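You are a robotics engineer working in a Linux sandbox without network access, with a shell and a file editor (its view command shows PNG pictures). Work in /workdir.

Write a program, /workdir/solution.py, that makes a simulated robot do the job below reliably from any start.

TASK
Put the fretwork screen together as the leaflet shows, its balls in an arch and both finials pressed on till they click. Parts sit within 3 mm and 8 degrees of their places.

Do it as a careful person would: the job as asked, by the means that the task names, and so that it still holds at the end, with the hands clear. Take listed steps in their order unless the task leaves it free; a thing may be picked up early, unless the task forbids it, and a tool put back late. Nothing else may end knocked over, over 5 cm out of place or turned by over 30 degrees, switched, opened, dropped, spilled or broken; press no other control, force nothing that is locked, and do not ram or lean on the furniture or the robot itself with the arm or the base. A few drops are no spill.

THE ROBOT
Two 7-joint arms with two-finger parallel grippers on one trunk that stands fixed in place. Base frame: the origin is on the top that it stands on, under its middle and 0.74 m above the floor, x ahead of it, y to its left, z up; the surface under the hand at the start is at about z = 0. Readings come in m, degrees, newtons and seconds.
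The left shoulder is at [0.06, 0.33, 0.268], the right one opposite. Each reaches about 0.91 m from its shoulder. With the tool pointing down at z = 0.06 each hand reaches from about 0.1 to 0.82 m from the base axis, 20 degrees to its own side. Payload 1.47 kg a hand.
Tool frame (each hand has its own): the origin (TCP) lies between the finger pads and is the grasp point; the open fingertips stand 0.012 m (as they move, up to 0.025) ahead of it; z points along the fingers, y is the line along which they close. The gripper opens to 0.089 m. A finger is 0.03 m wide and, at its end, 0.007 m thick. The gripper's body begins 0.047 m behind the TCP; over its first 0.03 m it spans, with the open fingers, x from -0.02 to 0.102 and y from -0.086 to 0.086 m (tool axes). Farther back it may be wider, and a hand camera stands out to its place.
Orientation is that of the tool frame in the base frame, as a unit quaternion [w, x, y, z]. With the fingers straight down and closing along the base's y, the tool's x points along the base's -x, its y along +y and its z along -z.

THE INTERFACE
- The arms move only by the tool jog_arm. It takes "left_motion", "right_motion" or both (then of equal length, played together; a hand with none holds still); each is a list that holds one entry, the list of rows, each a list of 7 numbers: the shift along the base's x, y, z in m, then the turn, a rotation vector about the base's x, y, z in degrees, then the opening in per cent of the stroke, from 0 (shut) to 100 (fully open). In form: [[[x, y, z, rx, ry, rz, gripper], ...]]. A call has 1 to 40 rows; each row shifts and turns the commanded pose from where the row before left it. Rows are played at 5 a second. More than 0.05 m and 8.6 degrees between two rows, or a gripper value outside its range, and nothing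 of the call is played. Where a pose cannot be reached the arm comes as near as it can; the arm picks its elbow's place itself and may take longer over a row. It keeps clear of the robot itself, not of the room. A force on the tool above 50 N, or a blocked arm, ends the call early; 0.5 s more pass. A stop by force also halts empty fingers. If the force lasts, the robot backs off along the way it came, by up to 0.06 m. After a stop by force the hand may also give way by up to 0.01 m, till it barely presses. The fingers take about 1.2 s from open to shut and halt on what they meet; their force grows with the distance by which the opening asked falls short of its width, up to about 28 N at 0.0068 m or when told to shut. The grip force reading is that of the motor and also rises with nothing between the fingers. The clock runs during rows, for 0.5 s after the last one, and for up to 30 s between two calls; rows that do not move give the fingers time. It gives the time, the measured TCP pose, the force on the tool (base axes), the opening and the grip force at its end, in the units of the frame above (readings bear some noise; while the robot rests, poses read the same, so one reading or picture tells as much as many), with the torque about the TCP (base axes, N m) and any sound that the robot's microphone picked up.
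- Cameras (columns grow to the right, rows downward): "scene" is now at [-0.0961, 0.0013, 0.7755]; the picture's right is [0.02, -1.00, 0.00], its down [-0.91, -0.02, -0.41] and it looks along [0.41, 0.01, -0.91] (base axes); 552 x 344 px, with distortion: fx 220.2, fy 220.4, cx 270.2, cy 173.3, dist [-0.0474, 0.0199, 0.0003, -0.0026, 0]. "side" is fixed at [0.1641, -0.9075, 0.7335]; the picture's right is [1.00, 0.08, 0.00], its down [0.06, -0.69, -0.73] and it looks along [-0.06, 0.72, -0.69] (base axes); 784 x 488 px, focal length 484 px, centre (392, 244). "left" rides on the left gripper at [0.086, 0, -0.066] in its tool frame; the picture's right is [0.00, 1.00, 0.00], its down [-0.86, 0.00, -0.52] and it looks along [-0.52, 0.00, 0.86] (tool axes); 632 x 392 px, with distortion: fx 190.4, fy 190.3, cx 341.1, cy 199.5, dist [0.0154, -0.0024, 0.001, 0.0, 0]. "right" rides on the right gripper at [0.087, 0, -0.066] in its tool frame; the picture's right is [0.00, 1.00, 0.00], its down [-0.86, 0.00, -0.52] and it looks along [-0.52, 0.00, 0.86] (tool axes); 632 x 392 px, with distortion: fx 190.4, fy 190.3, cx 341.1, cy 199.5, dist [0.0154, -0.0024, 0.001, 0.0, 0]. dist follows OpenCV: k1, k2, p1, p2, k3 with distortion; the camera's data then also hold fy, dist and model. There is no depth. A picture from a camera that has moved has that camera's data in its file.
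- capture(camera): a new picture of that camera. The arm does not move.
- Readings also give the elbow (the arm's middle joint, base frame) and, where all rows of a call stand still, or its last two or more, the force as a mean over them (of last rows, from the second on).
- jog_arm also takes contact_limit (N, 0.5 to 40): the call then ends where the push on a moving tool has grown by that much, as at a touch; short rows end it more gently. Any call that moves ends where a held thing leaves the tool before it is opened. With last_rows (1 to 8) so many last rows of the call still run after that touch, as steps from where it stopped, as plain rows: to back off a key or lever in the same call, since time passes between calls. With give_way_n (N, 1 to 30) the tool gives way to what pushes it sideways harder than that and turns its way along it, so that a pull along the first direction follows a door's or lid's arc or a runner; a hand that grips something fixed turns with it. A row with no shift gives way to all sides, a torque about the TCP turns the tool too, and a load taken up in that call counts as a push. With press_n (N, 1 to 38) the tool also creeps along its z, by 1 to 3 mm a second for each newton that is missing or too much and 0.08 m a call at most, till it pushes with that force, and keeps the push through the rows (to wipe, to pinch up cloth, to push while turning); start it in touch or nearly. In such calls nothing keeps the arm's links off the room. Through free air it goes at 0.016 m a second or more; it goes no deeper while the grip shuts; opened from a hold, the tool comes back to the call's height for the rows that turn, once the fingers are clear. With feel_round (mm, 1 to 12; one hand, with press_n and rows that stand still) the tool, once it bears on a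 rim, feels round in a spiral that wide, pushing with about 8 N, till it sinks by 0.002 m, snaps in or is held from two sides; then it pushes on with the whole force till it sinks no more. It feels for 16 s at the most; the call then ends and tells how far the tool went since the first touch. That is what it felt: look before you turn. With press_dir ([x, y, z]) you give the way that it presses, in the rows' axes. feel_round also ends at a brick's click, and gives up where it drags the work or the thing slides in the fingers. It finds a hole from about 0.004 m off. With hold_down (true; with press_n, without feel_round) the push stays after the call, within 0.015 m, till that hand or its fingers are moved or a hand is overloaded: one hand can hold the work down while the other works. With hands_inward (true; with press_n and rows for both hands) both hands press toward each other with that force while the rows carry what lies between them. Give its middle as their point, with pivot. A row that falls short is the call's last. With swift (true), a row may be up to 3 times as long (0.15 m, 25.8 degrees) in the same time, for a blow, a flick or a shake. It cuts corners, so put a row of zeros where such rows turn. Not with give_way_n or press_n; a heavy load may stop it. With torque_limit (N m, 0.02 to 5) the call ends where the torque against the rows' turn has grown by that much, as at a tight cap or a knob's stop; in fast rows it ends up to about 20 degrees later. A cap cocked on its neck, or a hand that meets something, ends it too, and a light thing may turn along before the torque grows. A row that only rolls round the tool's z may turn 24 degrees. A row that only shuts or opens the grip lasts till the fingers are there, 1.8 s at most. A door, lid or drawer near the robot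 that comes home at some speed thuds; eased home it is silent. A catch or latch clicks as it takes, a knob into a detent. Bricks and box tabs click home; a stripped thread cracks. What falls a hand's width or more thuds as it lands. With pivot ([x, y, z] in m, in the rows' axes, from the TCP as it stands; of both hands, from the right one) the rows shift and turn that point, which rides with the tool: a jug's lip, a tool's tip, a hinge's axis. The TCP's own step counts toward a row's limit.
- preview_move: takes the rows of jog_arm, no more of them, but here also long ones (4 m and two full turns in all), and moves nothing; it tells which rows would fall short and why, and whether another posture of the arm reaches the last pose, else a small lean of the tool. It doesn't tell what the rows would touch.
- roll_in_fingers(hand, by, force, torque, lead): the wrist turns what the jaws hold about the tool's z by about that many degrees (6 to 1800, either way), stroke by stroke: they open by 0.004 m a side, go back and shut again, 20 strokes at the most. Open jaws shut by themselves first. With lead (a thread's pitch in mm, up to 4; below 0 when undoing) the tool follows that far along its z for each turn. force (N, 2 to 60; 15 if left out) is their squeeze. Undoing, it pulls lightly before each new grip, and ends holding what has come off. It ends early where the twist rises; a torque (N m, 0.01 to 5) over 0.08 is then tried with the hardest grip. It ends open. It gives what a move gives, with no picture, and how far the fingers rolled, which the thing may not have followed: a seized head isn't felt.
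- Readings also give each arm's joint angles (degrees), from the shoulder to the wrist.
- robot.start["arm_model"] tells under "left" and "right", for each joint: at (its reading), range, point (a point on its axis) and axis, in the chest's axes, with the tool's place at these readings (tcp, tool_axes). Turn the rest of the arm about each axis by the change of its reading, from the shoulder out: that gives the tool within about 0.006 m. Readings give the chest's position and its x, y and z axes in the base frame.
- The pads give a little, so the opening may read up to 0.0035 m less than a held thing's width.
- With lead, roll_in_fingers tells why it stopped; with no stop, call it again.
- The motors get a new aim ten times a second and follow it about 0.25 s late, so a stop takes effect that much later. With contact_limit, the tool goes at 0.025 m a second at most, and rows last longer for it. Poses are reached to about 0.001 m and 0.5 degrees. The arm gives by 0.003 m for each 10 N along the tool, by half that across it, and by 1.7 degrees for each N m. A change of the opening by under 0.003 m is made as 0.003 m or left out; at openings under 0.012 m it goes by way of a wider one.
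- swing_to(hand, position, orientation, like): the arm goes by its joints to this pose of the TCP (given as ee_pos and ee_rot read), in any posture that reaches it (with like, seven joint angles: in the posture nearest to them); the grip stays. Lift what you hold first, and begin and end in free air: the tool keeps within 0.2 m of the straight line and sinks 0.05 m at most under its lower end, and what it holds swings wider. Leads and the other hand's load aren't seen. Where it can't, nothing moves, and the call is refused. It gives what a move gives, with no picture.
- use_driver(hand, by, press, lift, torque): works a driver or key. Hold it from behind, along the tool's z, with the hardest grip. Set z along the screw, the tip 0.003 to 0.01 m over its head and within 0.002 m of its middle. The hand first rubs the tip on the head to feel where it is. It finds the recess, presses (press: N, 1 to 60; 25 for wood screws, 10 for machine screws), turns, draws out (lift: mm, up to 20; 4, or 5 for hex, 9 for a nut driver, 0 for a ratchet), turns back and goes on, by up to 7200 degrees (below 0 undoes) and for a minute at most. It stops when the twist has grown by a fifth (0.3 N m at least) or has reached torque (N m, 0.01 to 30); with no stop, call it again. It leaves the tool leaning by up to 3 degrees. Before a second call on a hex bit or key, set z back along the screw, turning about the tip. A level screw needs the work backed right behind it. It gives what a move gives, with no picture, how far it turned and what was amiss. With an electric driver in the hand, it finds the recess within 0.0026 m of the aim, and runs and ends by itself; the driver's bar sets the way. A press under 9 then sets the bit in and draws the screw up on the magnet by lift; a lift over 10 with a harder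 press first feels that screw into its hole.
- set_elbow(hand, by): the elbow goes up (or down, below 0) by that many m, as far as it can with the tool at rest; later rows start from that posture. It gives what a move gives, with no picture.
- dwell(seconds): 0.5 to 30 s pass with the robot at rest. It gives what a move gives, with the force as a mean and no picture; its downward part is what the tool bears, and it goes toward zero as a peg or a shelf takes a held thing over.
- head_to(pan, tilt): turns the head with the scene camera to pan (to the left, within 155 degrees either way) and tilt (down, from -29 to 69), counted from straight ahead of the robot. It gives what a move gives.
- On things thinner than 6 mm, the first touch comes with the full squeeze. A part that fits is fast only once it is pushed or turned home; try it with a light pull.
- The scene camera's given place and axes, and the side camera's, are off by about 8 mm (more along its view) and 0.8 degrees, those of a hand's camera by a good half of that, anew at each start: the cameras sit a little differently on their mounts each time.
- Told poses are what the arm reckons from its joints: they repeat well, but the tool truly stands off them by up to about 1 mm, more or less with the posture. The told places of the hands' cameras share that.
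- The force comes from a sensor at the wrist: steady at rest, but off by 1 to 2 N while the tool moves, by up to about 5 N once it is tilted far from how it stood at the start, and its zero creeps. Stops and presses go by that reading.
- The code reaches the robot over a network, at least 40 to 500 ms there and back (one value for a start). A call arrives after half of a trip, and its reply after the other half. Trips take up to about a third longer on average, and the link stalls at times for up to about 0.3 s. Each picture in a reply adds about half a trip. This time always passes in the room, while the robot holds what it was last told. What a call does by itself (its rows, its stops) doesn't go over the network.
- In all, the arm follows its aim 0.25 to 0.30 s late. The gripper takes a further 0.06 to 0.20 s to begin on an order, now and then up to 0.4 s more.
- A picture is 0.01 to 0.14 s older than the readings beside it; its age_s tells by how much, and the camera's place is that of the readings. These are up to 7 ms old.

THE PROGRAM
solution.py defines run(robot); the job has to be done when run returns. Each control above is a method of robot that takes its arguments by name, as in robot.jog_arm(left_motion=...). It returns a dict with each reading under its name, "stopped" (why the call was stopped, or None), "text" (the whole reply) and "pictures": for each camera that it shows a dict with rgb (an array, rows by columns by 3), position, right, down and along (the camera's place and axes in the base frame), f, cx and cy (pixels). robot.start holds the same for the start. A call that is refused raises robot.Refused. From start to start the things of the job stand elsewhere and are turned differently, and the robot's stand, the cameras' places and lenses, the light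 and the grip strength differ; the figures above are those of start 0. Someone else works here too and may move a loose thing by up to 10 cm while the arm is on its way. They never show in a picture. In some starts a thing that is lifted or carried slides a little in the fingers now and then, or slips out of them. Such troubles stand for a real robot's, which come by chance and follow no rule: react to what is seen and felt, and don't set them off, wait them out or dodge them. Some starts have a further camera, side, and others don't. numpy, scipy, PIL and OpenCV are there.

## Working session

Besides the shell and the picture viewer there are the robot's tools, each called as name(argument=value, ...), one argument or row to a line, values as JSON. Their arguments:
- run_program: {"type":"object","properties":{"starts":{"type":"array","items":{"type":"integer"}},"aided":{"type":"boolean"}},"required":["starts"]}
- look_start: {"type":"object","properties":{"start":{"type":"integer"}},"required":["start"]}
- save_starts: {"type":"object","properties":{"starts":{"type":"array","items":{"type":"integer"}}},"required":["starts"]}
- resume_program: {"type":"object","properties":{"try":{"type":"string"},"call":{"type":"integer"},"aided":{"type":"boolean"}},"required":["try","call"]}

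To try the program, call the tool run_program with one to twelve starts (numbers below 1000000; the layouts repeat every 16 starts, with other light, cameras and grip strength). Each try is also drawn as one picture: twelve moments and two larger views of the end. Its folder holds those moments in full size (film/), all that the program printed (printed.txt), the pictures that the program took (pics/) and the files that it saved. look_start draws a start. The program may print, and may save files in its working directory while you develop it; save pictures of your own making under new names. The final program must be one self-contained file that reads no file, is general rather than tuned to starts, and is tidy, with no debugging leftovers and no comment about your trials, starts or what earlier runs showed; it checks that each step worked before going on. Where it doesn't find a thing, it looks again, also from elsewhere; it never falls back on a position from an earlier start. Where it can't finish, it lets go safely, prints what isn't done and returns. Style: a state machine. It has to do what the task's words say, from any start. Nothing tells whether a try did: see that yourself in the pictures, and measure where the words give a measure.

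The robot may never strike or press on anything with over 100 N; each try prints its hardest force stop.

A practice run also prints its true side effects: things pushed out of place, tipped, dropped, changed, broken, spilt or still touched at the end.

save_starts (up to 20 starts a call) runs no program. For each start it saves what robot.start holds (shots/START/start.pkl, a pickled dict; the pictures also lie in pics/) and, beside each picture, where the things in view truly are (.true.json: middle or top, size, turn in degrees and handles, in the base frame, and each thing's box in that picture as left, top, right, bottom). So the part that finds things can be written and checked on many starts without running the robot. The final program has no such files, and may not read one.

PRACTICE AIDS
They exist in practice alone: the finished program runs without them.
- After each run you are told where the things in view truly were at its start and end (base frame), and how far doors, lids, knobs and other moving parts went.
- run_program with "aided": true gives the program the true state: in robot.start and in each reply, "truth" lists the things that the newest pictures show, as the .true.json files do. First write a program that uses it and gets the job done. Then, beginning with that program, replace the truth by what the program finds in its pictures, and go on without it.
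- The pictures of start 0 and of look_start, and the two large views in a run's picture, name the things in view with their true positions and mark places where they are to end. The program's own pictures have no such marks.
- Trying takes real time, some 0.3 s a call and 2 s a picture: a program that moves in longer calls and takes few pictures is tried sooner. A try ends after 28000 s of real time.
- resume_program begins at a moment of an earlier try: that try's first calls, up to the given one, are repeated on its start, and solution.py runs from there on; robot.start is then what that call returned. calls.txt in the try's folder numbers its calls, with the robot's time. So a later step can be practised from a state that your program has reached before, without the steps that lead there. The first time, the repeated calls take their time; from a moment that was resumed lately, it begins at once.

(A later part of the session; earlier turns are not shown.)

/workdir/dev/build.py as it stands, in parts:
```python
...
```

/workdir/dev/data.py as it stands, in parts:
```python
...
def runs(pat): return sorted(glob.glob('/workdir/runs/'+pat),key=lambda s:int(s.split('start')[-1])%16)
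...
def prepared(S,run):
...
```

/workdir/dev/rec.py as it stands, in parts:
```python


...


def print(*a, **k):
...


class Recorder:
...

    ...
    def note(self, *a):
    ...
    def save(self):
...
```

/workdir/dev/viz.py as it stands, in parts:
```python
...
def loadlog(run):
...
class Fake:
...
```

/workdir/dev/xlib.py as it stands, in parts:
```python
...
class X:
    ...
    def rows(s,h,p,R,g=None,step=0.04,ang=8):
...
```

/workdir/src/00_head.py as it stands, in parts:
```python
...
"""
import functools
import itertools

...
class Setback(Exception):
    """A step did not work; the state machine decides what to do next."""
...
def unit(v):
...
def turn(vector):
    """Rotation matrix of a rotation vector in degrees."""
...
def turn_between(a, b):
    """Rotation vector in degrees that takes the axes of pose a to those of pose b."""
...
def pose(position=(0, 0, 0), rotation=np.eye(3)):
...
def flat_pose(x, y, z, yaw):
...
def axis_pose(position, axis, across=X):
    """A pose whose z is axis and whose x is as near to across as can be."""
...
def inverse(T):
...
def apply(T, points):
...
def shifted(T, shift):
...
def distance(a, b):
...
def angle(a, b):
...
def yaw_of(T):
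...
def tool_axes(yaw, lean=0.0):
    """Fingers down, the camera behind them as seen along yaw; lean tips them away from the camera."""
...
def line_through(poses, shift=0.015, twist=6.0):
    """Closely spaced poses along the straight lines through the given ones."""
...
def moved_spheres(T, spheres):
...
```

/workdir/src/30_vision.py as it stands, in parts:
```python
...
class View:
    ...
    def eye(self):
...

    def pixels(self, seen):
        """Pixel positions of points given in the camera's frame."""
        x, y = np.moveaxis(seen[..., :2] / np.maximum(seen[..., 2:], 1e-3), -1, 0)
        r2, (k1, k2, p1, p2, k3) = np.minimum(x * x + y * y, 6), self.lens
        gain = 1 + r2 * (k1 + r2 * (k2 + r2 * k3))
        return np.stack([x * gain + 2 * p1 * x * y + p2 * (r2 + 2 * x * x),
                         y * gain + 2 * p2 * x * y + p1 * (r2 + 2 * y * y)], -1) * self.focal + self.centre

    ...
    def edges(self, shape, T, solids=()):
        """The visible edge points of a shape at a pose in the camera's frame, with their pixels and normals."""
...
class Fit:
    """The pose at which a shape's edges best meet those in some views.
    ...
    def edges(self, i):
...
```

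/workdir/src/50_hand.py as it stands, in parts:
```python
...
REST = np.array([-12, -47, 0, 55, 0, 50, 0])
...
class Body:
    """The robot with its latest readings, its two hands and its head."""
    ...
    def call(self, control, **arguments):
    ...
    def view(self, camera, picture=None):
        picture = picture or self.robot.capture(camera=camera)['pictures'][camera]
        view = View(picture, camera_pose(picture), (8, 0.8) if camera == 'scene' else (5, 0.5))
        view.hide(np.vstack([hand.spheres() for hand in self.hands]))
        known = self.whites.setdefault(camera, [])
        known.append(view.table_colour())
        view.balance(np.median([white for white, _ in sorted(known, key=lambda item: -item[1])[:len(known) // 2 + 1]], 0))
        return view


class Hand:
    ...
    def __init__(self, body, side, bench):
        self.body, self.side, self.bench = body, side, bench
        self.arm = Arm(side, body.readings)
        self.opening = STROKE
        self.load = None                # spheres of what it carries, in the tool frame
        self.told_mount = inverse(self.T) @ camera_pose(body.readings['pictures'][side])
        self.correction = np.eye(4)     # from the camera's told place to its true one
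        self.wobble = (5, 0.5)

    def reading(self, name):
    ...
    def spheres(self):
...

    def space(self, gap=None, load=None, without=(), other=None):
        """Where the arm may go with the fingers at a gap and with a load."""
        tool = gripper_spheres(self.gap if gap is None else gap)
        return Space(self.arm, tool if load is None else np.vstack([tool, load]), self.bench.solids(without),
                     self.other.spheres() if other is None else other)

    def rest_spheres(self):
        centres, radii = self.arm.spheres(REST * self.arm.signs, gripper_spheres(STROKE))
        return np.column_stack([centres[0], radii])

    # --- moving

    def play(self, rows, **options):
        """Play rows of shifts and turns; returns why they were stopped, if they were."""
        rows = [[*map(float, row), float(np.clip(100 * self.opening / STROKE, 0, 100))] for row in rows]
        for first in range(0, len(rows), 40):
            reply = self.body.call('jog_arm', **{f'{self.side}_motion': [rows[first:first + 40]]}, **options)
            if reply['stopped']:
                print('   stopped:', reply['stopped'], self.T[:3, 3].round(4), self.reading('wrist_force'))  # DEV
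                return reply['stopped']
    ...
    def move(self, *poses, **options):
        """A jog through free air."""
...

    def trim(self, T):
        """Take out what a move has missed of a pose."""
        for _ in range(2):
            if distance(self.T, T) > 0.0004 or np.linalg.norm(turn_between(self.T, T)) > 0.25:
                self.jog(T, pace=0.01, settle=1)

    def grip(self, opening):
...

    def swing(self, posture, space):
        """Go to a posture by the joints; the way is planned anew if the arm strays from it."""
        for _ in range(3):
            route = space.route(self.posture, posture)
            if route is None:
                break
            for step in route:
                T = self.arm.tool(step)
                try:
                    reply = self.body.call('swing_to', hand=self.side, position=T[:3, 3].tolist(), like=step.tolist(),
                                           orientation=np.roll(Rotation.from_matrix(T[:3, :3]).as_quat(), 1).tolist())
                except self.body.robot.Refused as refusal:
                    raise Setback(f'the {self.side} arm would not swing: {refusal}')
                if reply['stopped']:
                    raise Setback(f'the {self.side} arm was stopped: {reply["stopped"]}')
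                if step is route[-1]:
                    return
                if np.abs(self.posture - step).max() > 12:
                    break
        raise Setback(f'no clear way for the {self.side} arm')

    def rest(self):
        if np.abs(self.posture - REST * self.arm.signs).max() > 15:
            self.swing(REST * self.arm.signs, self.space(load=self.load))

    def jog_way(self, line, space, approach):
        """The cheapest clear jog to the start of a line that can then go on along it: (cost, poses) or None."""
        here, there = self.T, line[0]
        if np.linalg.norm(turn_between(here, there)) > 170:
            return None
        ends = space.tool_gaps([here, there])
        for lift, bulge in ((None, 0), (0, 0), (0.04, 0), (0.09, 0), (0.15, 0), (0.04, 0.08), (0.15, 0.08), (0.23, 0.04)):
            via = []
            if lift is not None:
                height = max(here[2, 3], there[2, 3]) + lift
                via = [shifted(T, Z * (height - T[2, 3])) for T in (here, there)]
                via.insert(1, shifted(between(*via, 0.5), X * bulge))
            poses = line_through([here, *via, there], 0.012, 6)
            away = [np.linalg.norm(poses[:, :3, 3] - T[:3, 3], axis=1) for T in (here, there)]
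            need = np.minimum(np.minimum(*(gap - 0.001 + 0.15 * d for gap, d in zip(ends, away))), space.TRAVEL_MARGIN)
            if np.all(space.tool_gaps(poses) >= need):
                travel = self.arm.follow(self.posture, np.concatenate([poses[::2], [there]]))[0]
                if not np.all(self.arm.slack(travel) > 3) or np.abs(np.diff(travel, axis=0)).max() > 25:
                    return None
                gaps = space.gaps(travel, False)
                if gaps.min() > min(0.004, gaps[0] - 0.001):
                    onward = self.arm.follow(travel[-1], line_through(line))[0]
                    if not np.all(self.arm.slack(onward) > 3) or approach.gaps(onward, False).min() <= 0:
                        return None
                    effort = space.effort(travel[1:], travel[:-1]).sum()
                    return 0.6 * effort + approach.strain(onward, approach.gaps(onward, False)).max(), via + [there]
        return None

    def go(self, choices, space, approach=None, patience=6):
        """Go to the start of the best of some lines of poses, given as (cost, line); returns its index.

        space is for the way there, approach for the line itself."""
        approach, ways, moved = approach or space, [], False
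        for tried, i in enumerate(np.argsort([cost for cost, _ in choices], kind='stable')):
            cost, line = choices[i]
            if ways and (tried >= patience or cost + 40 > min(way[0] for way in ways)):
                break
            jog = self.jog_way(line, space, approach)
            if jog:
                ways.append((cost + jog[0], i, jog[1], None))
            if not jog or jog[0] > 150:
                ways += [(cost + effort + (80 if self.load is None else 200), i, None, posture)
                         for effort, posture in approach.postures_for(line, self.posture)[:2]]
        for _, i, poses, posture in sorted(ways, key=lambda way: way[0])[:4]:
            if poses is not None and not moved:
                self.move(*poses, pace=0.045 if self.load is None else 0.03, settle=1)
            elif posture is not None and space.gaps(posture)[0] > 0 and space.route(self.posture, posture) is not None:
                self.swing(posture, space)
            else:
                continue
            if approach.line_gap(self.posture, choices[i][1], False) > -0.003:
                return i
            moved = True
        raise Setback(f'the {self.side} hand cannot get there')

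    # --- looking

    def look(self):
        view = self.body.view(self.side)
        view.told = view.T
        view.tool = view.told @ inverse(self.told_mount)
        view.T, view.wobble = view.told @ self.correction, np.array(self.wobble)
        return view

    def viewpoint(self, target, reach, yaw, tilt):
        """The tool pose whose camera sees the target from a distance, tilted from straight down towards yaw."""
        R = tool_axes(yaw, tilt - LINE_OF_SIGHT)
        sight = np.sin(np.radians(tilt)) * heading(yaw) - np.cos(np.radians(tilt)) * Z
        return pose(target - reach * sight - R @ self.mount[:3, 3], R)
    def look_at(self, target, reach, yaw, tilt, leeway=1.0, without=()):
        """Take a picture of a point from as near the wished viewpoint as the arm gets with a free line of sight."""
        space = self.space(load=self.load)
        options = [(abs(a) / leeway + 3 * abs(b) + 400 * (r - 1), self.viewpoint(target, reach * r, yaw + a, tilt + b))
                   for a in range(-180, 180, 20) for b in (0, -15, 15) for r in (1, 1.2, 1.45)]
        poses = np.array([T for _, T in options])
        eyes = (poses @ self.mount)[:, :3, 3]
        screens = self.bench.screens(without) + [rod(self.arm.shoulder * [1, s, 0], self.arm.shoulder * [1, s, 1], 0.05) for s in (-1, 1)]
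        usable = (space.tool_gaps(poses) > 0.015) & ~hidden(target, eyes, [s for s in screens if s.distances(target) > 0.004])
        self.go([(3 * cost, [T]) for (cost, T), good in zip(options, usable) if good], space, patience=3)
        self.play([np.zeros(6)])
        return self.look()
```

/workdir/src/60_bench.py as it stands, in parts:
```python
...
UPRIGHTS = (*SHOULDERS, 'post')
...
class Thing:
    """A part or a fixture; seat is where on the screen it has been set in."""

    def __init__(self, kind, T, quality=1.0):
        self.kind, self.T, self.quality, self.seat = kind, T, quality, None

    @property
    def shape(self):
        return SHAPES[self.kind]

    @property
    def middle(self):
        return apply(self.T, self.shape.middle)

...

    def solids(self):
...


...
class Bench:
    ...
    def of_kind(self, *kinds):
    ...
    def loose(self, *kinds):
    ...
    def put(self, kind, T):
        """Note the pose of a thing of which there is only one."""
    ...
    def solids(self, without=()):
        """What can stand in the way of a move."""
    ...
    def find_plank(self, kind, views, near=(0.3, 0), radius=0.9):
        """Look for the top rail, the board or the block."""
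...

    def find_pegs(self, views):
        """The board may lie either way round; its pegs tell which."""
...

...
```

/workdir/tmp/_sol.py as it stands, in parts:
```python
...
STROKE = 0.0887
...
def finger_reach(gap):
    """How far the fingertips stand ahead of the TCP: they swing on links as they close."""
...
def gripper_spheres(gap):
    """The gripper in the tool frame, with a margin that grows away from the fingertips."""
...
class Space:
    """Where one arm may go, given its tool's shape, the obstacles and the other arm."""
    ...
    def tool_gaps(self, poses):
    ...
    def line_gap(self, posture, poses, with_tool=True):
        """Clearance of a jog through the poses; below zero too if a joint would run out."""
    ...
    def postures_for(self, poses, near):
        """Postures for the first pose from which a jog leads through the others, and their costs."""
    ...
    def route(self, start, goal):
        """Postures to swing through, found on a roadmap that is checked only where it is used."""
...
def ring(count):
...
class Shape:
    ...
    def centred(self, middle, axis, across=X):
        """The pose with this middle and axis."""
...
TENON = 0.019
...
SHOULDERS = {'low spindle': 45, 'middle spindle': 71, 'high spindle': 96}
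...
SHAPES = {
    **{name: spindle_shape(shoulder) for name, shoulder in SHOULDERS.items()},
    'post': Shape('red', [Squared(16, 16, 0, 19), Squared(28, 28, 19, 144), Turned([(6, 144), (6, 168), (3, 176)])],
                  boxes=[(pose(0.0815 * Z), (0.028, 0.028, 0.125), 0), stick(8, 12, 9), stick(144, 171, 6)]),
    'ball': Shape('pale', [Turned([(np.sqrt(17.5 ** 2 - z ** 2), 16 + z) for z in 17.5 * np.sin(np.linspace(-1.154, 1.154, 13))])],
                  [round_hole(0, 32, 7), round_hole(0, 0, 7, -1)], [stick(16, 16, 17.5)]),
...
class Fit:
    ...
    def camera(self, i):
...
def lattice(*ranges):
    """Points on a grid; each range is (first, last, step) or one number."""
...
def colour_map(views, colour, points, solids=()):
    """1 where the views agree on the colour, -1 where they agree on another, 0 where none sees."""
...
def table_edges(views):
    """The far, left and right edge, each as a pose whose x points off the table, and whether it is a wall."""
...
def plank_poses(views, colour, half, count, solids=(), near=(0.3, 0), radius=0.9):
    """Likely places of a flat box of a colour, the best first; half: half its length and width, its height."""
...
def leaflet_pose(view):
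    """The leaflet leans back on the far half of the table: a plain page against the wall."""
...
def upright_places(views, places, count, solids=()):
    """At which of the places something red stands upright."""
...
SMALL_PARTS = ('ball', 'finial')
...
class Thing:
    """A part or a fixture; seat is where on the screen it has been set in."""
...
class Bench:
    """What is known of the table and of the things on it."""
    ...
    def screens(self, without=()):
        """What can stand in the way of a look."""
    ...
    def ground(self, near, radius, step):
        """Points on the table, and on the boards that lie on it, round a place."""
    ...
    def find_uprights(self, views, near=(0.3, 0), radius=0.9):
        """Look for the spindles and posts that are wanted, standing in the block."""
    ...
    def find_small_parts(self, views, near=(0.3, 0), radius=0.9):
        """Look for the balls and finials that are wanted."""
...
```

```bash
cd /workdir
python3 - <<'E'
p='src/50_hand.py'; s=open(p).read()
s=s.replace("""        self.load = None                # spheres of what it carries, in the tool frame
""","""        self.part = None                # what it holds
        self.hold = np.eye(4)           # the pose of that part in the tool frame
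        self.rail = None                # the bottom rail as this hand has measured it
""")
s=s.replace("""    @property
    def other(self):""","""    @property
    def load(self):
        return None if self.part is None else moved_spheres(self.hold, self.part.shape.spheres())

    @property
    def other(self):""")
s=s.replace("""    def space(self, gap=None, load=None, without=(), other=None):
        \"\"\"Where the arm may go with the fingers at a gap and with a load.\"\"\"
        tool = gripper_spheres(self.gap if gap is None else gap)
        return Space(self.arm, tool if load is None else np.vstack([tool, load]), self.bench.solids(without),
                     self.other.spheres() if other is None else other)

    def rest_spheres(self):
        centres, radii = self.arm.spheres(REST * self.arm.signs, gripper_spheres(STROKE))
        return np.column_stack([centres[0], radii])
""","""    def space(self):
        \"\"\"Where the arm may go as it is, with what it holds.\"\"\"
        tool = gripper_spheres(self.gap)
        return Space(self.arm, tool if self.part is None else np.vstack([tool, self.load]), self.bench.solids(), self.other.spheres())

    def work_space(self, gap, without=(), extra=()):
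        \"\"\"Where the bare arm may go with its fingers at a gap, once the other arm rests.\"\"\"
        centres, radii = self.other.arm.spheres(REST * self.other.arm.signs, gripper_spheres(STROKE))
        return Space(self.arm, gripper_spheres(gap), self.bench.solids(without) + list(extra), np.column_stack([centres[0], radii]))
""")
a=s.index("    def swing(self"); b=s.index("    def jog_way")
s=s[:a]+'''    def swing(self, posture, space):
        """Go to a posture by the joints, planning anew if the arm strays; False if there is no way."""
        for _ in range(3):
            for step in space.route(self.posture, posture) or ():
                T = self.arm.tool(step)
                try:
                    reply = self.body.call('swing_to', hand=self.side, position=T[:3, 3].tolist(), like=step.tolist(),
                                           orientation=np.roll(Rotation.from_matrix(T[:3, :3]).as_quat(), 1).tolist())
                except self.body.robot.Refused:
                    print('   swing refused', step.round())  # DEV
                    return False
                if reply['stopped']:
                    raise Setback(f'the {self.side} arm was stopped: {reply["stopped"]}')
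                if np.array_equal(step, posture):
                    return True
                if np.abs(self.posture - step).max() > 12:
                    break
            else:
                break
        return False

    def rest(self):
        posture = REST * self.arm.signs
        for _ in range(3):
            if np.abs(self.posture - posture).max() < 15 or self.swing(posture, self.space()):
                return
            self.back_off()
        raise Setback(f'no clear way for the {self.side} arm to its rest')

    def back_off(self, length=0.05):
        """Leave a tight spot by the straight way that is clearest."""
        space, back = self.space(), -self.T[:3, 2]
        ways = [back, Z, unit(back + Z), *unit(ring(6) + Z), *ring(6)]
        goals = [shifted(self.T, length * way) for way in ways]
        gaps = [space.tool_gaps(line_through([self.T, goal], 0.008)[1:]).mean() - 0.0005 * i
                + min(space.line_gap(self.posture, [self.T, goal], False), 0) for i, goal in enumerate(goals)]
        self.jog(goals[int(np.argmax(gaps))], pace=0.005, contact_limit=12)

'''+s[b:]
a=s.index("    def go(self"); b=s.index("    # --- looking")
s=s[:a]+'''    def go(self, choices, approach=None, patience=6):
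        """Go to the start of the best of some lines of poses, given as (cost, line); returns its index.

        approach is the space in which the line itself will be followed."""
        space, ways = self.space(), []
        approach = approach or space
        for tried, i in enumerate(np.argsort([cost for cost, _ in choices], kind='stable')[:60]):
            cost, line = choices[i]
            if len(ways) > 2 and (tried >= patience or cost + 40 > min(way[0] for way in ways)):
                break
            jog = self.jog_way(line, space, approach)
            if jog:
                ways.append((cost + jog[0], i, None))
            if not jog or jog[0] > 150:
                ways += [(cost + effort + (80 if self.part is None else 200), i, posture)
                         for effort, posture in approach.postures_for(line, self.posture)[:2]]
        for _, i, posture in sorted(ways, key=lambda way: way[0])[:6]:
            if posture is None:
                jog = self.jog_way(choices[i][1], space, approach)
                if not jog:
                    continue
                self.move(*jog[1], pace=0.045 if self.part is None else 0.03, settle=1)
            elif space.gaps(posture)[0] <= 0 or not self.swing(posture, space):
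                continue
            if approach.line_gap(self.posture, choices[i][1], False) > -0.003:
                return i
        raise Setback(f'the {self.side} hand cannot get there')

'''+s[b:]
s=s.replace("space = self.space(load=self.load)\n        options","space = self.space()\n        options")
s=s.replace("if good], space, patience=3)","if good], patience=3)")
s=s.replace("""        view.T, view.wobble = view.told @ self.correction, np.array(self.wobble)
        return view
""","""        view.T, view.wobble = view.told @ self.correction, np.array(self.wobble)
        return view

    def steady_look(self):
        self.play([np.zeros(6)])
        return self.look()
""")
s=s.replace("""        self.play([np.zeros(6)])
        return self.look()


""","XXXX",0)
s=s.replace("""patience=3)
        self.play([np.zeros(6)])
        return self.look()""","""patience=3)
        return self.steady_look()""")
open(p,'w').write(s)

p='src/30_vision.py'; s=open(p).read()
s=s.replace('''    def pixels(self, seen):''','''    def rigid(self, frame=np.eye(4)):
        """The same picture with its camera taken as exact, and given in another frame."""
        view = copy.copy(self)
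        view.T, view.wobble = inverse(frame) @ self.T, np.full(2, 1e-3)
        return view

    def pixels(self, seen):''',1)
open(p,'w').write(s)
s=open('src/00_head.py').read()
s=s.replace("import functools\n","import collections\nimport copy\nimport functools\n")
open('src/00_head.py','w').write(s)

p='src/60_bench.py'; s=open(p).read()
s=s.replace('''    def find_pegs(self''','''    def find_block(self, views):
        """The full block lies under the middle of the uprights, along their rows."""
        places = np.array([thing.T[:2, 3] for thing in self.loose(*UPRIGHTS) if thing.tilt < 20])
        if len(places) > 3:
            along = np.linalg.svd(places - places.mean(0))[2][0]
            self.put('block', axis_pose((*places.mean(0), 0), Z, (*along, 0)))
            self.find_plank('block', views, places.mean(0), 0.012)

    def refine_leaflet(self, views):
        for leaflet in self.of_kind('leaflet'):
            views = sorted(views, key=lambda view: -len(view.edges(leaflet.shape, inverse(view.T) @ leaflet.T)[0]))[:6]
            for shift in (20, 6):
                leaflet.T = Fit(leaflet.shape, leaflet.T, views, (shift, shift, 1, 0.3, 0.3, shift / 6), 0.0013 * shift).T

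    def find_pegs(self''')
open(p,'w').write(s)
E
cat > src/70_handling.py <<'E'


# ----------------------------------------------------------------------------- taking and setting down

# width: between the pads; height: of the pinch over the part's foot; insets: of the pinch from the
# fingertips, the best first; spin: the turns about its axis after which the part looks the same
Pinch = collections.namedtuple('Pinch', 'width height insets spin')
PINCHES = {**dict.fromkeys(SHOULDERS, Pinch(0.012, 0.128, (0.017, 0.011, 0.005), 15)),
           'post': Pinch(0.028, 0.13, (0.018, 0.011), 90),
           'ball': Pinch(0.035, 0.016, (0.01, 0.006), 15),
           'finial': Pinch(0.026, 0.018, (0.009, 0.006), 15),
           'top rail': Pinch(0.036, 0.009, (0.006, 0.0035), 180)}

# line: the tool's poses before, at and after the act; hold: the part's pose in the tool frame
Way = collections.namedtuple('Way', 'cost line hold opening style')

# poses: of the part, all as good; entry: as for a seat; drop: how far above the pose it may be let go
Goal = collections.namedtuple('Goal', 'poses entry drop')

STANDOFF = 0.06
HOVER = 0.02
TIGHT = 0.0015          # the least clearance of the fingers
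LET_GO = 0.014          # how far the fingers open to let go
TOUCH = 5.0             # the force that counts as a touch


def backed(T, length):
    return T @ pose(-Z * length)


def crowding(gaps):
    return 8000 * np.maximum(0.012 - gaps, 0)


def line_gaps(space, lines):
    lines = np.asarray(lines)
    return space.tool_gaps(lines.reshape(-1, 4, 4)).reshape(lines.shape[:2]).min(1)


@functools.cache
def holds(kind):
    """All ways to pinch a part across its axis: (style, the tool's pose in the part's frame)."""
    pinch = PINCHES[kind]
    return [((lean, rank), backed(pose(Z * pinch.height, tool_axes(spin, lean)), finger_reach(pinch.width) - inset))
            for lean in range(-90, 91, 15) for spin in range(0, 360, pinch.spin) for rank, inset in enumerate(pinch.insets)]


def frames(part):
    """The poses that stand for the part as it lies; a ball's bore has two ends."""
    if PINCHES[part.kind].spin > 15:
        return [part.T]
    axes = [part.T[:3, 2]] + [-part.T[:3, 2]] * (part.kind == 'ball')
    return [part.shape.centred(part.middle, axis, X if abs(axis[2]) > 0.97 else Z) for axis in axes]


def ways_to_take(hand, part, extra=()):
    """The grips that the gripper has room for, the best first."""
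    width, bench = PINCHES[part.kind].width, hand.bench
    grips = [(style, frame @ tool, inverse(tool)) for frame in frames(part) for style, tool in holds(part.kind)]
    grips = [grip for grip in grips if grip[1][2, 2] < -0.45]
    if not grips:
        return []
    lift = TENON + 0.016 if part.kind in UPRIGHTS else 0.03
    lines_in = [[backed(T, back) for back in np.linspace(0, STANDOFF, 5)] for _, T, _ in grips]
    lifts = line_gaps(hand.work_space(width, [part], extra), [[shifted(T, Z * up) for up in np.linspace(0, lift, 3)] for _, T, _ in grips])
    ways, done = [], np.zeros(len(grips), bool)
    for spare, cost in ((0.022, 0), (0.011, 50)):
        roomy = hand.work_space(width + spare, [part] + bench.of_kind('board'), extra)
        roomy.solids = roomy.solids[1:]
        costs = cost + crowding(line_gaps(roomy, lines_in))
        fits = ~done & (np.minimum(lifts, line_gaps(hand.work_space(width + spare, (), extra), lines_in)) > TIGHT)
        done |= fits & (costs < 50)
        for i in np.flatnonzero(fits):
            (lean, rank), T, hold = grips[i]
            awkward = 1.5 * angle(T[:3, 2], -Z) + abs(lean) + 40 * rank + part.grudge(hand, T)
            ways.append(Way(costs[i] + awkward, [lines_in[i][-1], T, shifted(T, Z * lift)], hold, width + spare, (lean, rank)))
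    return sorted(ways, key=lambda way: way.cost)


def ways_to_set(hand, part, hold, goal):
    """The ways to bring a held part down to a goal and to leave it there, the best first."""
    width = PINCHES[part.kind].width
    spaces = [hand.work_space(gap, [part]) for gap in (width, width + LET_GO)]
    heights, ways = np.arange(0, goal.entry + HOVER + 0.004, 0.004), []
    for T in goal.poses:
        tools = [shifted(T @ inverse(hold), Z * height) for height in heights]
        gaps = np.min([space.tool_gaps(tools) for space in spaces], 0)
        lowest = max(np.flatnonzero(gaps < (0.004 if goal.entry else 0)), default=-1) + 1
        if lowest < len(heights) and heights[lowest] <= goal.drop:
            away = [backed(tools[lowest], back) for back in np.linspace(0, STANDOFF, 5)]
            if spaces[1].tool_gaps(away).min() > 0:
                cost = 1500 * heights[lowest] + crowding(gaps[min(lowest + 2, len(gaps) - 1):].min())
                ways.append(Way(cost, [tools[-1], tools[lowest], away[-1]], hold, width + LET_GO, heights[lowest]))
    return sorted(ways, key=lambda way: way.cost)


def least_strain(hand, ways, space, count=8):
    """The cost of the best of some ways that the arm can follow, or infinity."""
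    best = np.inf
    for way in spread_out(ways):
        if way.cost > best or not count:
            break
        postures = space.postures_for(way.line, REST * hand.arm.signs)
        if postures:
            best, count = min(best, way.cost + 0.5 * postures[0][0]), count - 1
    return best


def spread_out(ways, apart=25):
    """Leave out ways that are turned much like a better one."""
    kept = []
    for way in ways:
        if all(np.linalg.norm(turn_between(way.line[1], other.line[1])) > apart for other in kept):
            kept.append(way)
    return kept


def plan(hand, part, goal):
    """The grips on a part with which it can also be set at the goal."""
    space, onward, ways = hand.work_space(PINCHES[part.kind].width), {}, []
    for way in ways_to_take(hand, part):
        if len(ways) >= 40 or (ways and way.cost > ways[0].cost):
            break
        style = way.style if goal.entry else (way.style, len(onward))
        if style not in onward:
            onward[style] = least_strain(hand, ways_to_set(hand, part, way.hold, goal), space, 3)
        if np.isfinite(onward[style]):
            ways = sorted(ways + [way._replace(cost=way.cost + onward[style])], key=lambda way: way.cost)
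        if len(onward) > 30:
            break
    return ways if np.isfinite(least_strain(hand, ways, space, 1)) else []
E
```

```text
(no output)
```

```bash
cd /workdir && python3 - <<'E'
p='src/70_handling.py'; s=open(p).read()
s=s.replace("part.grudge(hand, T)","hand.grudge(T)")
s=s.replace("""                ways.append(Way(cost, [tools[-1], tools[lowest], away[-1]], hold, width + LET_GO, heights[lowest]))""",
"""                ways.append(Way(cost + hand.grudge(tools[lowest]), [tools[-1], tools[lowest], away[-1]], hold, width + LET_GO, None))""")
a=s.index("def least_strain")
s=s[:a]+'''def alike(a, b):
    return np.linalg.norm(turn_between(a.line[1], b.line[1])) < 20


def followable(hand, ways, space, count, surcharge=lambda way: 0):
    """Some good and unlike ways that the arm can follow, with the cost of its best and of what comes after."""
    tried, good, least = [], [], np.inf
    for way in ways:
        if len(tried) >= 40 or len(good) >= count or (len(good) >= count / 3 and way.cost > least):
            break
        if not any(alike(way, other) for other in tried) and np.isfinite(surcharge(way)):
            tried.append(way)
            for strain, _ in space.postures_for(way.line, REST * hand.arm.signs)[:1]:
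                good.append(way._replace(cost=way.cost + surcharge(way)))
                least = min(least, good[-1].cost + 0.5 * strain)
    return good, least


def plan(hand, part, goal=None, extra=()):
    """The grips on a part that the arm can make and with which it can then reach the goal."""
    space, onward = hand.work_space(PINCHES[part.kind].width, [part], extra), {}

    def cost_of_setting(way):
        if goal and way.style not in onward:
            onward[way.style] = followable(hand, ways_to_set(hand, part, way.hold, goal), space, 3)[1]
        return onward.get(way.style, 0)
    return followable(hand, ways_to_take(hand, part, extra), space, 12, cost_of_setting)[0]


def spun(T, now, kind):
    """Of the poses that are as good as T for a part, the one nearest to its pose now."""
    if PINCHES[kind].spin <= 15:
        return axis_pose(T[:3, 3], T[:3, 2], now[:3, 0])
    return min((T @ flat_pose(0, 0, 0, yaw) for yaw in range(0, 360, PINCHES[kind].spin)),
               key=lambda other: np.linalg.norm(turn_between(now, other)))


def sight(hand, part, views):
    """Measure a part anew just before it is gripped; False if it is no longer where it was."""
    fit = hand.bench.fit(part, [view.rigid() for view in views], 4 if len(views) == 1 else 2)
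    print(f'   sight {part.kind} q{fit.quality:.2f} n{fit.seen} moved {1000 * (apply(fit.T, part.shape.middle) - part.middle).round(4)} turned {turn_between(part.T, fit.T).round(1)}')  # DEV
    hand.body.robot.note('fit', 'sight', part.kind, fit.T)  # DEV
    if fit.quality < 0.4:
        return False
    part.T = fit.T
    if part.kind in SMALL_PARTS and part.tilt < 12:
        part.T = part.shape.centred(part.middle, Z * np.sign(part.T[2, 2]), part.T[:3, 0])
    return True


def take(hand, part, ways):
    """Grip a part and lift it; False if it is not there."""
    pinch = PINCHES[part.kind]
    hand.grip(ways[0].opening)
    way = ways[hand.go([(way.cost, way.line) for way in ways], hand.work_space(ways[0].opening, [part]))]
    print(f'   take {part.kind} {hand.side} style {way.style} cost {way.cost:.0f} opening {way.opening:.3f} yaw {yaw_of(way.line[1]):.0f} q {hand.posture.round()}')  # DEV
    hand.attempt = way.line[1]
    hand.grip(way.opening)
    part.T, tool, views = way.line[1] @ way.hold, inverse(way.hold), [hand.steady_look()]
    if not sight(hand, part, views):
        return False
    if hand.jog(backed(part.T @ tool, STANDOFF - 0.008), part.T @ tool, pace=0.005, settle=1, contact_limit=TOUCH + 2):
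        raise Setback(f'something is in the way of the {part.kind}')
    if not sight(hand, part, views + [hand.look()]):
        return False
    hand.trim(part.T @ tool, 0.0008)
    hand.grip(0)
    if not -0.0045 < hand.gap - pinch.width < 0.003:
        raise Setback(f'the fingers closed to {hand.gap:.4f} m on the {part.kind}')
    hold = inverse(hand.T) @ part.T
    axis, point = unit(hold[:3, 2] * [1, 0, 1]), apply(hold, Z * pinch.height) * [1, 0, 1]
    hand.part, hand.hold = part, axis_pose(point - axis * pinch.height, axis, hold[:3, 0] * [1, 0, 1])
    hand.bench.things.remove(part)
    if hand.jog(shifted(hand.T, way.line[2][:3, 3] - way.line[1][:3, 3]), pace=0.005, settle=2, contact_limit=15):
        raise Setback(f'the {part.kind} does not come up')
    measure_hold(hand, hand.look())
    return True


def measure_hold(hand, view):
    """See how the part sits in the fingers, where it may have slid."""
    part, view = hand.part, view.rigid(view.tool)
    pivot = apply(hand.hold, Z * PINCHES[part.kind].height)
    spread = (2, 1.2, 2) + {'ball': (8, 8, 8), 'finial': (3, 6, 3)}.get(part.kind, (0.7, 2.5, 0.7))
    down, best = view.tool[2, :3] * [-1, 0, -1], (-1, None)
    for slide, tip in itertools.product((0, 0.005, 0.01, -0.005), (0, -7, 7, -16, 16)):
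        T = pose(pivot + slide * down, turn(Y * tip)) @ shifted(hand.hold, -pivot)
        fit = Fit(part.shape, T, [view], spread, 0.004, pivot=pivot + slide * down)
        best = max(best, (fit.quality - 0.04 * (slide != 0 or tip != 0), fit), key=lambda item: item[0])
    fit = best[1]
    print(f'   hold {part.kind} q{fit.quality:.2f} n{fit.seen} gap {hand.gap:.4f} moved {1000 * (apply(fit.T, Z * PINCHES[part.kind].height) - pivot).round(4)} turned {turn_between(hand.hold, fit.T).round(1)}')  # DEV
    hand.body.robot.note('fit', 'hold', part.kind, view.tool @ fit.T)  # DEV
    if fit.quality > 0.3:
        hand.hold = fit.T


def set_down(hand, goal, locate):
    """Bring the held part to a goal and leave it there; locate gives the goal's pose from a close view."""
    part = hand.part
    for _ in range(4):
        space = hand.work_space(PINCHES[part.kind].width)
        ways = followable(hand, ways_to_set(hand, part, hand.hold, goal), space, 9)[0]
        way = ways[hand.go([(way.cost, way.line) for way in ways], space)]
        hand.attempt, drop = way.line[1], (way.line[1] @ way.hold)[2, 3] - goal.poses[0][2, 3]
        print(f'   set {part.kind} cost {way.cost:.0f} drop {drop:.3f} tool z {way.line[1][:3, 2].round(2)} x {way.line[1][:3, 0].round(2)} q {hand.posture.round()}')  # DEV
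        view = hand.steady_look()
        measure_hold(hand, view)
        tool = spun(locate(view), view.tool @ hand.hold, part.kind) @ inverse(hand.hold)
        if distance(shifted(tool, Z * drop), way.line[1]) < 0.012 and np.linalg.norm(turn_between(tool, way.line[1])) < 9:
            break
    else:
        raise Setback(f'the {part.kind} does not stay put in the fingers')
    above = shifted(tool, Z * (goal.entry + 0.005))
    hand.move(shifted(tool, Z * (goal.entry + 0.012)), above, pace=0.008, settle=1)
    hand.trim(above)
    end = shifted(tool, Z * drop)
    hand.jog(shifted(end, -Z * (0.003 if drop < 0.001 else 0)), pace=0.002, contact_limit=TOUCH)
    short = hand.T[2, 3] - end[2, 3]
    print(f'   lowered: short {short:.4f} lateral {1000 * (hand.T - end)[:2, 3].round(4)} force {hand.reading("wrist_force")}')  # DEV
    if short > (0.009 if part.kind == 'finial' else 0.004):
        hand.jog(shifted(hand.T, Z * (goal.entry + 0.012 - drop - short)), pace=0.005, contact_limit=15)
        raise Setback(f'the {part.kind} stopped {short:.3f} m short of its place')
    part.T = shifted(hand.T @ hand.hold, -Z * drop)
    hand.grip(way.opening)
    hand.part = None
    hand.bench.things.append(part)
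    if hand.jog(backed(hand.T, STANDOFF), pace=0.01, settle=1):
        raise Setback(f'the {hand.side} hand is caught on the {part.kind}')


def press_home(hand, finial):
    """Press a finial down with the tips of the shut fingers; True if it clicked."""
    hand.grip(0)
    tip = apply(finial.T, finial.shape.high * Z)
    touches = [pose(tip + Z * finger_reach(0), tool_axes(yaw)) for yaw in range(0, 360, 30)]
    space = hand.work_space(0, [finial])
    lines = [[backed(T, 0.04), backed(T, -0.008)] for T in touches]
    choices = [(crowding(gap) + hand.grudge(line[1]), line) for line, gap in zip(lines, line_gaps(space, lines)) if gap > TIGHT]
    above, hand.attempt = choices[hand.go(choices, space)][1]
    fit = Fit(finial.shape, finial.T, [hand.steady_look().rigid()], (1.5, 1.5, 2, 2, 2, 1), 0.004, pivot=finial.T[:3, 3])
    print(f'   press: q{fit.quality:.2f} moved {1000 * (fit.T - finial.T)[:3, 3].round(4)}')  # DEV
    hand.body.robot.note('fit', 'press', 'finial', fit.T)  # DEV
    touch = pose(apply(fit.T, finial.shape.high * Z) + Z * finger_reach(0), above[:3, :3])
    hand.move(backed(touch, 0.008), pace=0.008, settle=1)
    hand.trim(backed(touch, 0.008))
    hand.jog(backed(touch, -0.01), pace=0.0015, contact_limit=TOUCH)
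    for _ in range(16):
        print('   pressing', hand.T[2, 3] - finger_reach(0), hand.reading('wrist_force'), hand.body.readings['text'][-160:].replace('\\n', ' '))  # DEV
        if hand.reading('wrist_force')[2] > 42 or hand.play([[0, 0, -0.0015, 0, 0, 0]]):
            break
    hand.jog(backed(hand.T, 0.06), pace=0.01, settle=1)
'''
open(p,'w').write(s)

p='src/50_hand.py'; s=open(p).read()
s=s.replace("""        self.told_mount =""","""        self.attempt = None             # the pose at which it is trying to work
        self.failures = []              # such poses at which it went wrong
        self.told_mount =""")
s=s.replace("""    # --- moving
""","""    def grudge(self, T):
        \"\"\"The cost of trying again much as before.\"\"\"
        return 120 * sum(distance(T, bad) < 0.03 and np.linalg.norm(turn_between(T, bad)) < 35 for bad in self.failures)

    # --- moving
""")
s=s.replace("def trim(self, T):","def trim(self, T, tolerance=0.0004):").replace("distance(self.T, T) > 0.0004 or np.linalg.norm(turn_between(self.T, T)) > 0.25","distance(self.T, T) > tolerance or np.linalg.norm(turn_between(self.T, T)) > 600 * tolerance")
open(p,'w').write(s)
E
cat > src/80_job.py <<'E'


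# ----------------------------------------------------------------------------- the job

class Job:
    """The state machine: each state is a method that returns the next one."""
    PATIENCE = 8        # setbacks that one part may cause

    def __init__(self, robot):
        self.bench = Bench()
        self.body = Body(robot, self.bench)
        self.seat = self.part = self.hand = self.ways = None
        self.last_seen = None           # where a part went missing
        self.setbacks = collections.Counter()

    def run(self):
        state = self.orient
        while state:
            print(f'== {state.__name__} {self.seat and (self.seat.kind, self.seat.place[0, 3])} clock {self.body.readings["clock"]} cpu {time.process_time():.0f} call {len(self.body.robot.log) - sum(entry[0] == "note" for entry in self.body.robot.log) - 1}')  # DEV
            try:
                state = state()
            except Setback as setback:
                print(f'Setback: {setback}')
                self.setbacks[self.seat] += 1
                state = self.recover if self.setbacks[self.seat] <= self.PATIENCE else None

    def use(self, hand):
        hand.other.rest()
        self.hand = hand
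        return hand

    def hands_for(self, point):
        """Both hands, the one on the point's side first."""
        return sorted(self.body.hands, key=lambda hand: abs(hand.arm.shoulder[1] - point[1]))

    def looks(self, hand, viewpoints):
        """Pictures from those of some viewpoints that the hand gets to."""
        views = []
        self.use(hand).grip(STROKE)
        for viewpoint in viewpoints:
            try:
                views.append(hand.look_at(*viewpoint))
            except Setback as setback:
                print(f'A view is left out: {setback}')
        return views

    # --- getting to know the table

    def note_edges(self, views, margin):
        """Note the walls, with as much of a margin as leaves the arms where they are."""
        spheres = np.vstack([hand.spheres() for hand in self.body.hands])
        self.bench.edges = [(edge, wall, min(margin, -(apply(inverse(edge), spheres[:, :3])[:, 0] + spheres[:, 3]).max() - 0.01))
                            for edge, wall in table_edges(views)]

    def orient(self):
        """Fold the arms out of the way and find the walls, the leaflet and the jig with the head."""
        body, bench = self.body, self.bench
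        views = {camera: body.view(camera, body.robot.start['pictures'][camera]) for camera in ('scene', 'left', 'right')}
        self.note_edges([view for camera, view in views.items() if body.whites[camera][0][1] > 300], 0.025)
        for hand in body.hands:
            hand.move(shifted(hand.T, Z * max(0.33 - hand.T[2, 3], 0.01)))
        for hand in sorted(body.hands, key=lambda hand: -hand.T[1, 3] * hand.arm.mirror):
            hand.rest()
        body.call('head_to', pan=0, tilt=66)
        self.overview = body.view('scene')
        self.note_edges([self.overview], 0.025)
        bench.put('leaflet', leaflet_pose(self.overview)[1])
        strips = lattice((-0.1, 0.1, 0.01), (-0.03, 0.031, 0.06), 0.01)
        rails = [T for _, T in plank_poses([self.overview], 'red', SHAPES['top rail'].high, 2)]
        bench.put('bottom rail', max(rails, key=lambda T: colour_map([self.overview], 'pale', apply(T, strips)).mean()))
        return self.survey

    def calibrate(self, hand):
        """Look at the bottom rail from four sides; that gives its pose and the true place of the hand's camera."""
        shape, side = SHAPES['bottom rail'], -hand.arm.mirror
        top = self.bench.rail.T[:3, 3] + shape.high * Z
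        views = self.looks(hand, [(top + X * 0.03, 0.3, -90 * side, 10), (top, 0.31, 180, 25),
                                  (top, 0.31, 90 * side, 25), (top + X * 0.04, 0.3, 0, -10)])
        T = plank_poses(views, 'red', shape.high, 1, near=top, radius=0.032)[0][1]
        for reach, wobble in ((0.012, (3, 0.3)), (0.004, (0.5, 0.1))):
            for view in views:
                view.T, view.wobble = view.told @ hand.correction, np.array(wobble)
            fit = Fit(shape, T, views, (8, 8, 0.3, 0.1, 0.1, 3), reach, mount=(5, 5, 5, 0.6, 0.6, 0.6))
            T, hand.correction = fit.T, hand.correction @ fit.mount
        print(f'   calibrated {hand.side} q{fit.quality:.2f} {T[:3, 3].round(4)} {yaw_of(T):.2f}')  # DEV
        if len(views) < 3 or fit.quality < 0.7:
            raise Setback('the bottom rail is not clearly seen')
        hand.rail, hand.wobble = T @ flat_pose(0, 0, 0, 180 * (T[1, 0] < 0)), (0.6, 0.1)
        for view in views:
            view.T, view.wobble = view.told @ hand.correction, np.array(hand.wobble)
        self.bench.put('bottom rail', hand.rail)
        self.bench.put('jig', hand.rail)
        return views

    def sweep(self, hand, x=0.25, twist=0):
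        """Pictures of the table on one hand's side."""
        side = -hand.arm.mirror
        end = self.bench.edges[1 if side > 0 else 2][0][1, 3]
        stations = np.linspace(self.bench.rail.T[1, 3] + side * 0.2, end - side * 0.14, 3)
        return self.looks(hand, [(np.array([x, y, 0.02]), 0.34, side * yaw + twist, 8) for y, yaw in zip(stations, (130, 180, -150))])

    def survey(self):
        """Find everything on the table."""
        bench, views = self.bench, []
        for hand in self.body.hands[::-1]:
            views += self.calibrate(hand) + self.sweep(hand)
        places = upright_places(views, bench.ground((0.3, 0), 0.9, 0.004), 7, bench.screens())
        if len(places):
            middle = np.median(places, 0) * [1, 1, 0] + 0.085 * Z
            views += self.looks(self.hands_for(middle)[0], [(middle, 0.29, yaw, 35) for yaw in (130, 175, -145)])
        bench.refine_leaflet(views)
        bench.find_uprights(views)
        bench.find_block(views)
        bench.find_plank('top rail', views)
        bench.find_plank('board', views)
        bench.find_pegs(views)
        bench.find_small_parts(views)
        bench.surveyed = True
        return self.choose

    # --- building

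    def goal_at(self, hand, seat):
        poses = [hand.rail @ seat.place @ flat_pose(0, 0, 0, yaw) for yaw in range(0, 360, PINCHES[seat.kind].spin)]
        return Goal(poses, seat.entry, {'ball': seat.entry - 0.04, 'finial': 0.005}.get(seat.kind, 0))

    def choose(self):
        """Pick the next seat in the leaflet's order, a part for it and a way to take that."""
        bench = self.bench
        empty = [seat for seat in bench.seats if seat.part is None]
        if not empty:
            return self.finish
        empty = [seat for seat in empty if seat.step == empty[0].step]
        parts = bench.loose(*{seat.kind for seat in empty})
        if not parts:
            raise Setback('no part')
        self.part = min(parts, key=lambda part: (-(part.kind == 'ball' and part.tilt > 20), np.linalg.norm(part.middle - bench.rail.middle)))
        seats = [seat for seat in empty if seat.kind == self.part.kind]
        self.seat = max(seats, key=lambda seat: (seat.place[2, 3], np.linalg.norm(apply(bench.rail.T, seat.place[:3, 3]) - self.part.middle)))
        for hand in self.hands_for(self.part.middle):
            self.ways = plan(hand, self.part, self.goal_at(hand, self.seat))
            if self.ways:
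                self.use(hand)
                return self.fetch
        raise Setback('no plan')

    def fetch(self):
        if not take(self.hand, self.part, self.ways):
            raise Setback('not there')
        return self.place

    def locate(self, view):
        """The pose that the part is to have, as this close view shows its seat."""
        hand, seat, view = self.hand, self.seat, view.rigid()
        held = hand.part.shape.solids(view.tool @ hand.hold) if hand.part else []
        rail = Fit(SHAPES['bottom rail'], hand.rail, [view], (1.5, 1.5, 0.7, 0.2, 0.2, 0.4), 0.004,
                   self.bench.screens([self.bench.rail]) + held)
        print(f'   rail q{rail.quality:.2f} n{rail.seen} moved {1000 * (rail.T - hand.rail)[:3, 3].round(4)} turned {turn_between(hand.rail, rail.T).round(2)}')  # DEV
        self.body.robot.note('fit', 'rail', 'bottom rail', rail.T)  # DEV
        rail = rail.T if rail.quality > 0.4 else hand.rail
        if seat.bearer is None:
            return rail @ seat.place
        bearer, T = seat.bearer.part, rail @ seat.bearer.place
        if bearer.kind == 'post':
            T = spun(T, bearer.T, 'post')
        fit = Fit(bearer.shape, T, [view], (0.7, 0.7, 0.3, 0.7, 0.7, 0.5), 0.004, self.bench.screens([bearer]) + held, T[:3, 3])
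        print(f'   bearer q{fit.quality:.2f} n{fit.seen} tip moved {1000 * (apply(fit.T, 0.157 * Z) - apply(T, 0.157 * Z)).round(4)}')  # DEV
        self.body.robot.note('fit', 'bearer', bearer.kind, fit.T)  # DEV
        tip = apply(fit.T if fit.quality > 0.4 else T, bearer.shape.high * Z)
        return pose(tip - Z * seat.entry, rail[:3, :3])

    def place(self):
        set_down(self.hand, self.goal_at(self.hand, self.seat), self.locate)
        self.seat.part, self.part.seat = self.part, self.seat
        return self.press if self.seat.kind == 'finial' else self.check

    def press(self):
        press_home(self.hand, self.part)
        return self.check

    def check(self):
        view = self.hand.look()
        part = self.part
        T = spun(self.hand.rail @ self.seat.place, part.T, part.kind)
        fit = Fit(part.shape, T, [view.rigid()], (1.5, 1.5, 2, 1, 1, 1), 0.004, self.bench.screens([part]))
        print(f'   check q{fit.quality:.2f} n{fit.seen} off {1000 * (apply(fit.T, part.shape.middle) - apply(T, part.shape.middle)).round(4)}')  # DEV
        self.body.robot.note('fit', 'check', part.kind, fit.T)  # DEV
        part.T = T
        return self.choose

    def recover(self):
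        return None

    def finish(self):
        self.hand.rest()
        return None


def run(robot):
    Job(robot).run()
E
cat > dev/main.py <<'E'


def run(robot):
    robot = Recorder(robot)
    job = Job(robot)
    try:
        job.run()
    except Exception:
        builtins.print(traceback.format_exc()[-900:])
        print(traceback.format_exc())
    print('end', job.body.readings['clock'])
    robot.save()
E
python3 dev/build.py dev/rec.py dev/main.py && python3 -c "
import sys; sys.path.insert(0,'dev'); import build; build.load(['dev/rec.py'])"
```

```text
(no output)
```

```bash
cd /workdir && cat > dev/world.py <<'E'
from data import *
import json
def truth_of(s):
    t={}
    for f in glob.glob(f'/workdir/shots/{s}/pics/*.true.json')+glob.glob(f'/workdir/shots/{s+16}/pics/*.true.json'):
        d=json.load(open(f)); d=d if isinstance(d,list) else d.get('things',d)
        for x in d: t[(x['name'],tuple(round(c,2) for c in x['centre']))]=x
    return list(t.values())
def surveyed(S,run):
    cache='/workdir/tmp/bench_%s.pkl'%run.split('/')[-1]
    import os
    if os.path.exists(cache):
        log=loadlog(run); B=S.Bench(); b=S.Body(Fake(log),B)
        for n,kw,r in log:
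            if isinstance(r,dict) and n not in('capture','start'): b.readings.update(r)
        things,B.edges=pickle.load(open(cache,'rb')); B.things=[S.Thing(*t) for t in things]
    else:
        b,views,truth,fits=prepared(S,run); vs=views['left']+views['right']; head=views['scene'][0]; B=b.hands[0].bench
        B.put('bottom rail',fits['left'].T); B.put('jig',fits['left'].T)
        B.edges=[(e,w,.025) for e,w in S.table_edges([head])]
        B.put('leaflet',S.leaflet_pose(head)[1]); B.refine_leaflet(vs)
        B.find_uprights(vs); B.find_block(vs); B.find_plank('top rail',vs); B.find_plank('board',vs); B.find_pegs(vs); B.find_small_parts(vs)
        pickle.dump(([(t.kind,t.T) for t in B.things],B.edges),open(cache,'wb'))
    B.surveyed=True
    for h in b.hands: h.rail=B.rail.T
    return b,B
E
cat > tmp/pl.py <<'E'
import sys,time; sys.path.insert(0,'dev')
from world import *
S=build.load(); S.print=lambda *a:None
for run in runs(sys.argv[1]):
    b,B=surveyed(S,run); print(run[-10:],'leaflet',B.of_kind('leaflet')[0].T[:3,3].round(3),round(S.yaw_of(B.of_kind('leaflet')[0].T)))
    job=S.Job.__new__(S.Job); job.bench=B; job.body=b; job.use=lambda h:setattr(job,'hand',h); job.finish=None
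    while any(s.part is None for s in B.seats):
        t0=time.time()
        try:
            job.choose(); w=min(job.ways,key=lambda w:w.cost); h=job.hand
            sets=S.followable(h,S.ways_to_set(h,job.part,w.hold,job.goal_at(h,job.seat)),h.work_space(S.PINCHES[job.part.kind].width,[job.part]),9)[0]
            print('  ',job.part.kind,job.part.middle.round(2),h.side,len(job.ways),w.style,'%.0f'%w.cost,w.opening,'| sets',len(sets),'drop %.3f'%((sets[0].line[1]@w.hold)[2,3]-job.seat.place[2,3]),'%.1fs'%(time.time()-t0))
        except S.Setback as e: print('  ',job.part.kind,job.part.middle.round(2),'FAIL',e,'%.1fs'%(time.time()-t0))
        job.part.T=B.rail.T@job.seat.place; job.part.seat=job.seat; job.seat.part=job.part
E
python3 tmp/pl.py '009_start[03]'
```

```text
009_start0 leaflet [ 0.477 -0.35   0.132] -94
   high spindle [0.21 0.32 0.08] left 12 (0, 0) 51 0.034 | sets 9 drop 0.000 1.8s
   low spindle [0.21 0.38 0.08] left 12 (0, 0) 51 0.034 | sets 9 drop 0.000 1.8s
   low spindle [0.28 0.42 0.09] left 12 (0, 0) 55 0.034 | sets 9 drop -0.000 1.6s
   middle spindle [0.2  0.44 0.09] left 12 (0, 0) 50 0.034 | sets 9 drop 0.000 1.4s
   middle spindle [0.19 0.5  0.08] left 12 (0, 0) 53 0.034 | sets 9 drop 0.000 1.2s
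   post [0.29 0.34 0.09] left 10 (0, 0) 48 0.05 | sets 2 drop 0.000 0.5s
   post [0.27 0.49 0.09] left 10 (0, 0) 69 0.05 | sets 2 drop -0.000 0.4s
   ball [ 0.36 -0.56  0.02] right 7 (45, 0) 178 0.057 | sets 1 drop 0.000 1.2s
   ball [ 0.11 -0.02  0.02] FAIL no plan 3.2s
   ball [ 0.13 -0.22  0.02] right 9 (0, 0) 96 0.057 | sets 6 drop 0.012 2.7s
   ball [ 0.22 -0.42  0.03] right 12 (0, 0) 168 0.057 | sets 6 drop 0.040 1.8s
   ball [ 0.13 -0.53  0.02] right 12 (0, 0) 145 0.057 | sets 6 drop 0.040 1.1s
   top rail [ 0.33 -0.01  0.01] right 2 (0, 0) 51 0.057999999999999996 | sets 2 drop 0.000 0.2s
   finial [ 0.32 -0.31  0.01] right 2 (90, 0) 247 0.037 | sets 3 drop 0.004 0.7s
   finial [ 0.24 -0.53  0.01] right 2 (90, 0) 200 0.048 | sets 5 drop 0.004 0.7s
009_start3 leaflet [ 0.446 -0.351  0.136] -87
   high spindle [0.19 0.19 0.08] left 12 (0, 0) 49 0.034 | sets 9 drop -0.000 1.7s
   low spindle [0.18 0.25 0.08] left 12 (0, 0) 47 0.034 | sets 9 drop 0.000 1.9s
   low spindle [0.25 0.29 0.09] left 12 (0, 0) 53 0.034 | sets 9 drop -0.000 1.7s
   middle spindle [0.18 0.31 0.08] left 12 (0, 0) 49 0.034 | sets 9 drop 0.000 1.9s
   middle spindle [0.17 0.37 0.08] left 12 (0, 0) 51 0.034 | sets 9 drop -0.000 1.5s
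   post [0.26 0.22 0.09] left 12 (-15, 0) 117 0.05 | sets 1 drop 0.000 0.5s
   post [0.25 0.37 0.09] left 10 (0, 0) 56 0.05 | sets 2 drop -0.000 0.5s
   ball [ 0.12 -0.25  0.02] right 1 (30, 1) 288 0.057 | sets 5 drop 0.008 1.8s
   ball [ 0.26 -0.32  0.03] right 12 (0, 0) 96 0.057 | sets 5 drop 0.012 2.3s
   ball [ 0.33 -0.44  0.02] right 12 (0, 0) 95 0.057 | sets 7 drop 0.012 2.4s
   ball [ 0.25 -0.49  0.03] right 12 (0, 0) 133 0.057 | sets 8 drop 0.040 2.3s
   ball [ 0.24 -0.58  0.02] right 12 (0, 0) 155 0.057 | sets 8 drop 0.040 1.9s
   top rail [ 0.26 -0.04  0.01] FAIL no plan 0.3s
   finial [ 0.11 -0.42  0.01] FAIL no plan 0.4s
   finial [ 0.13 -0.52  0.01] right 2 (90, 0) 199 0.048 | sets 5 drop 0.004 0.6s
```

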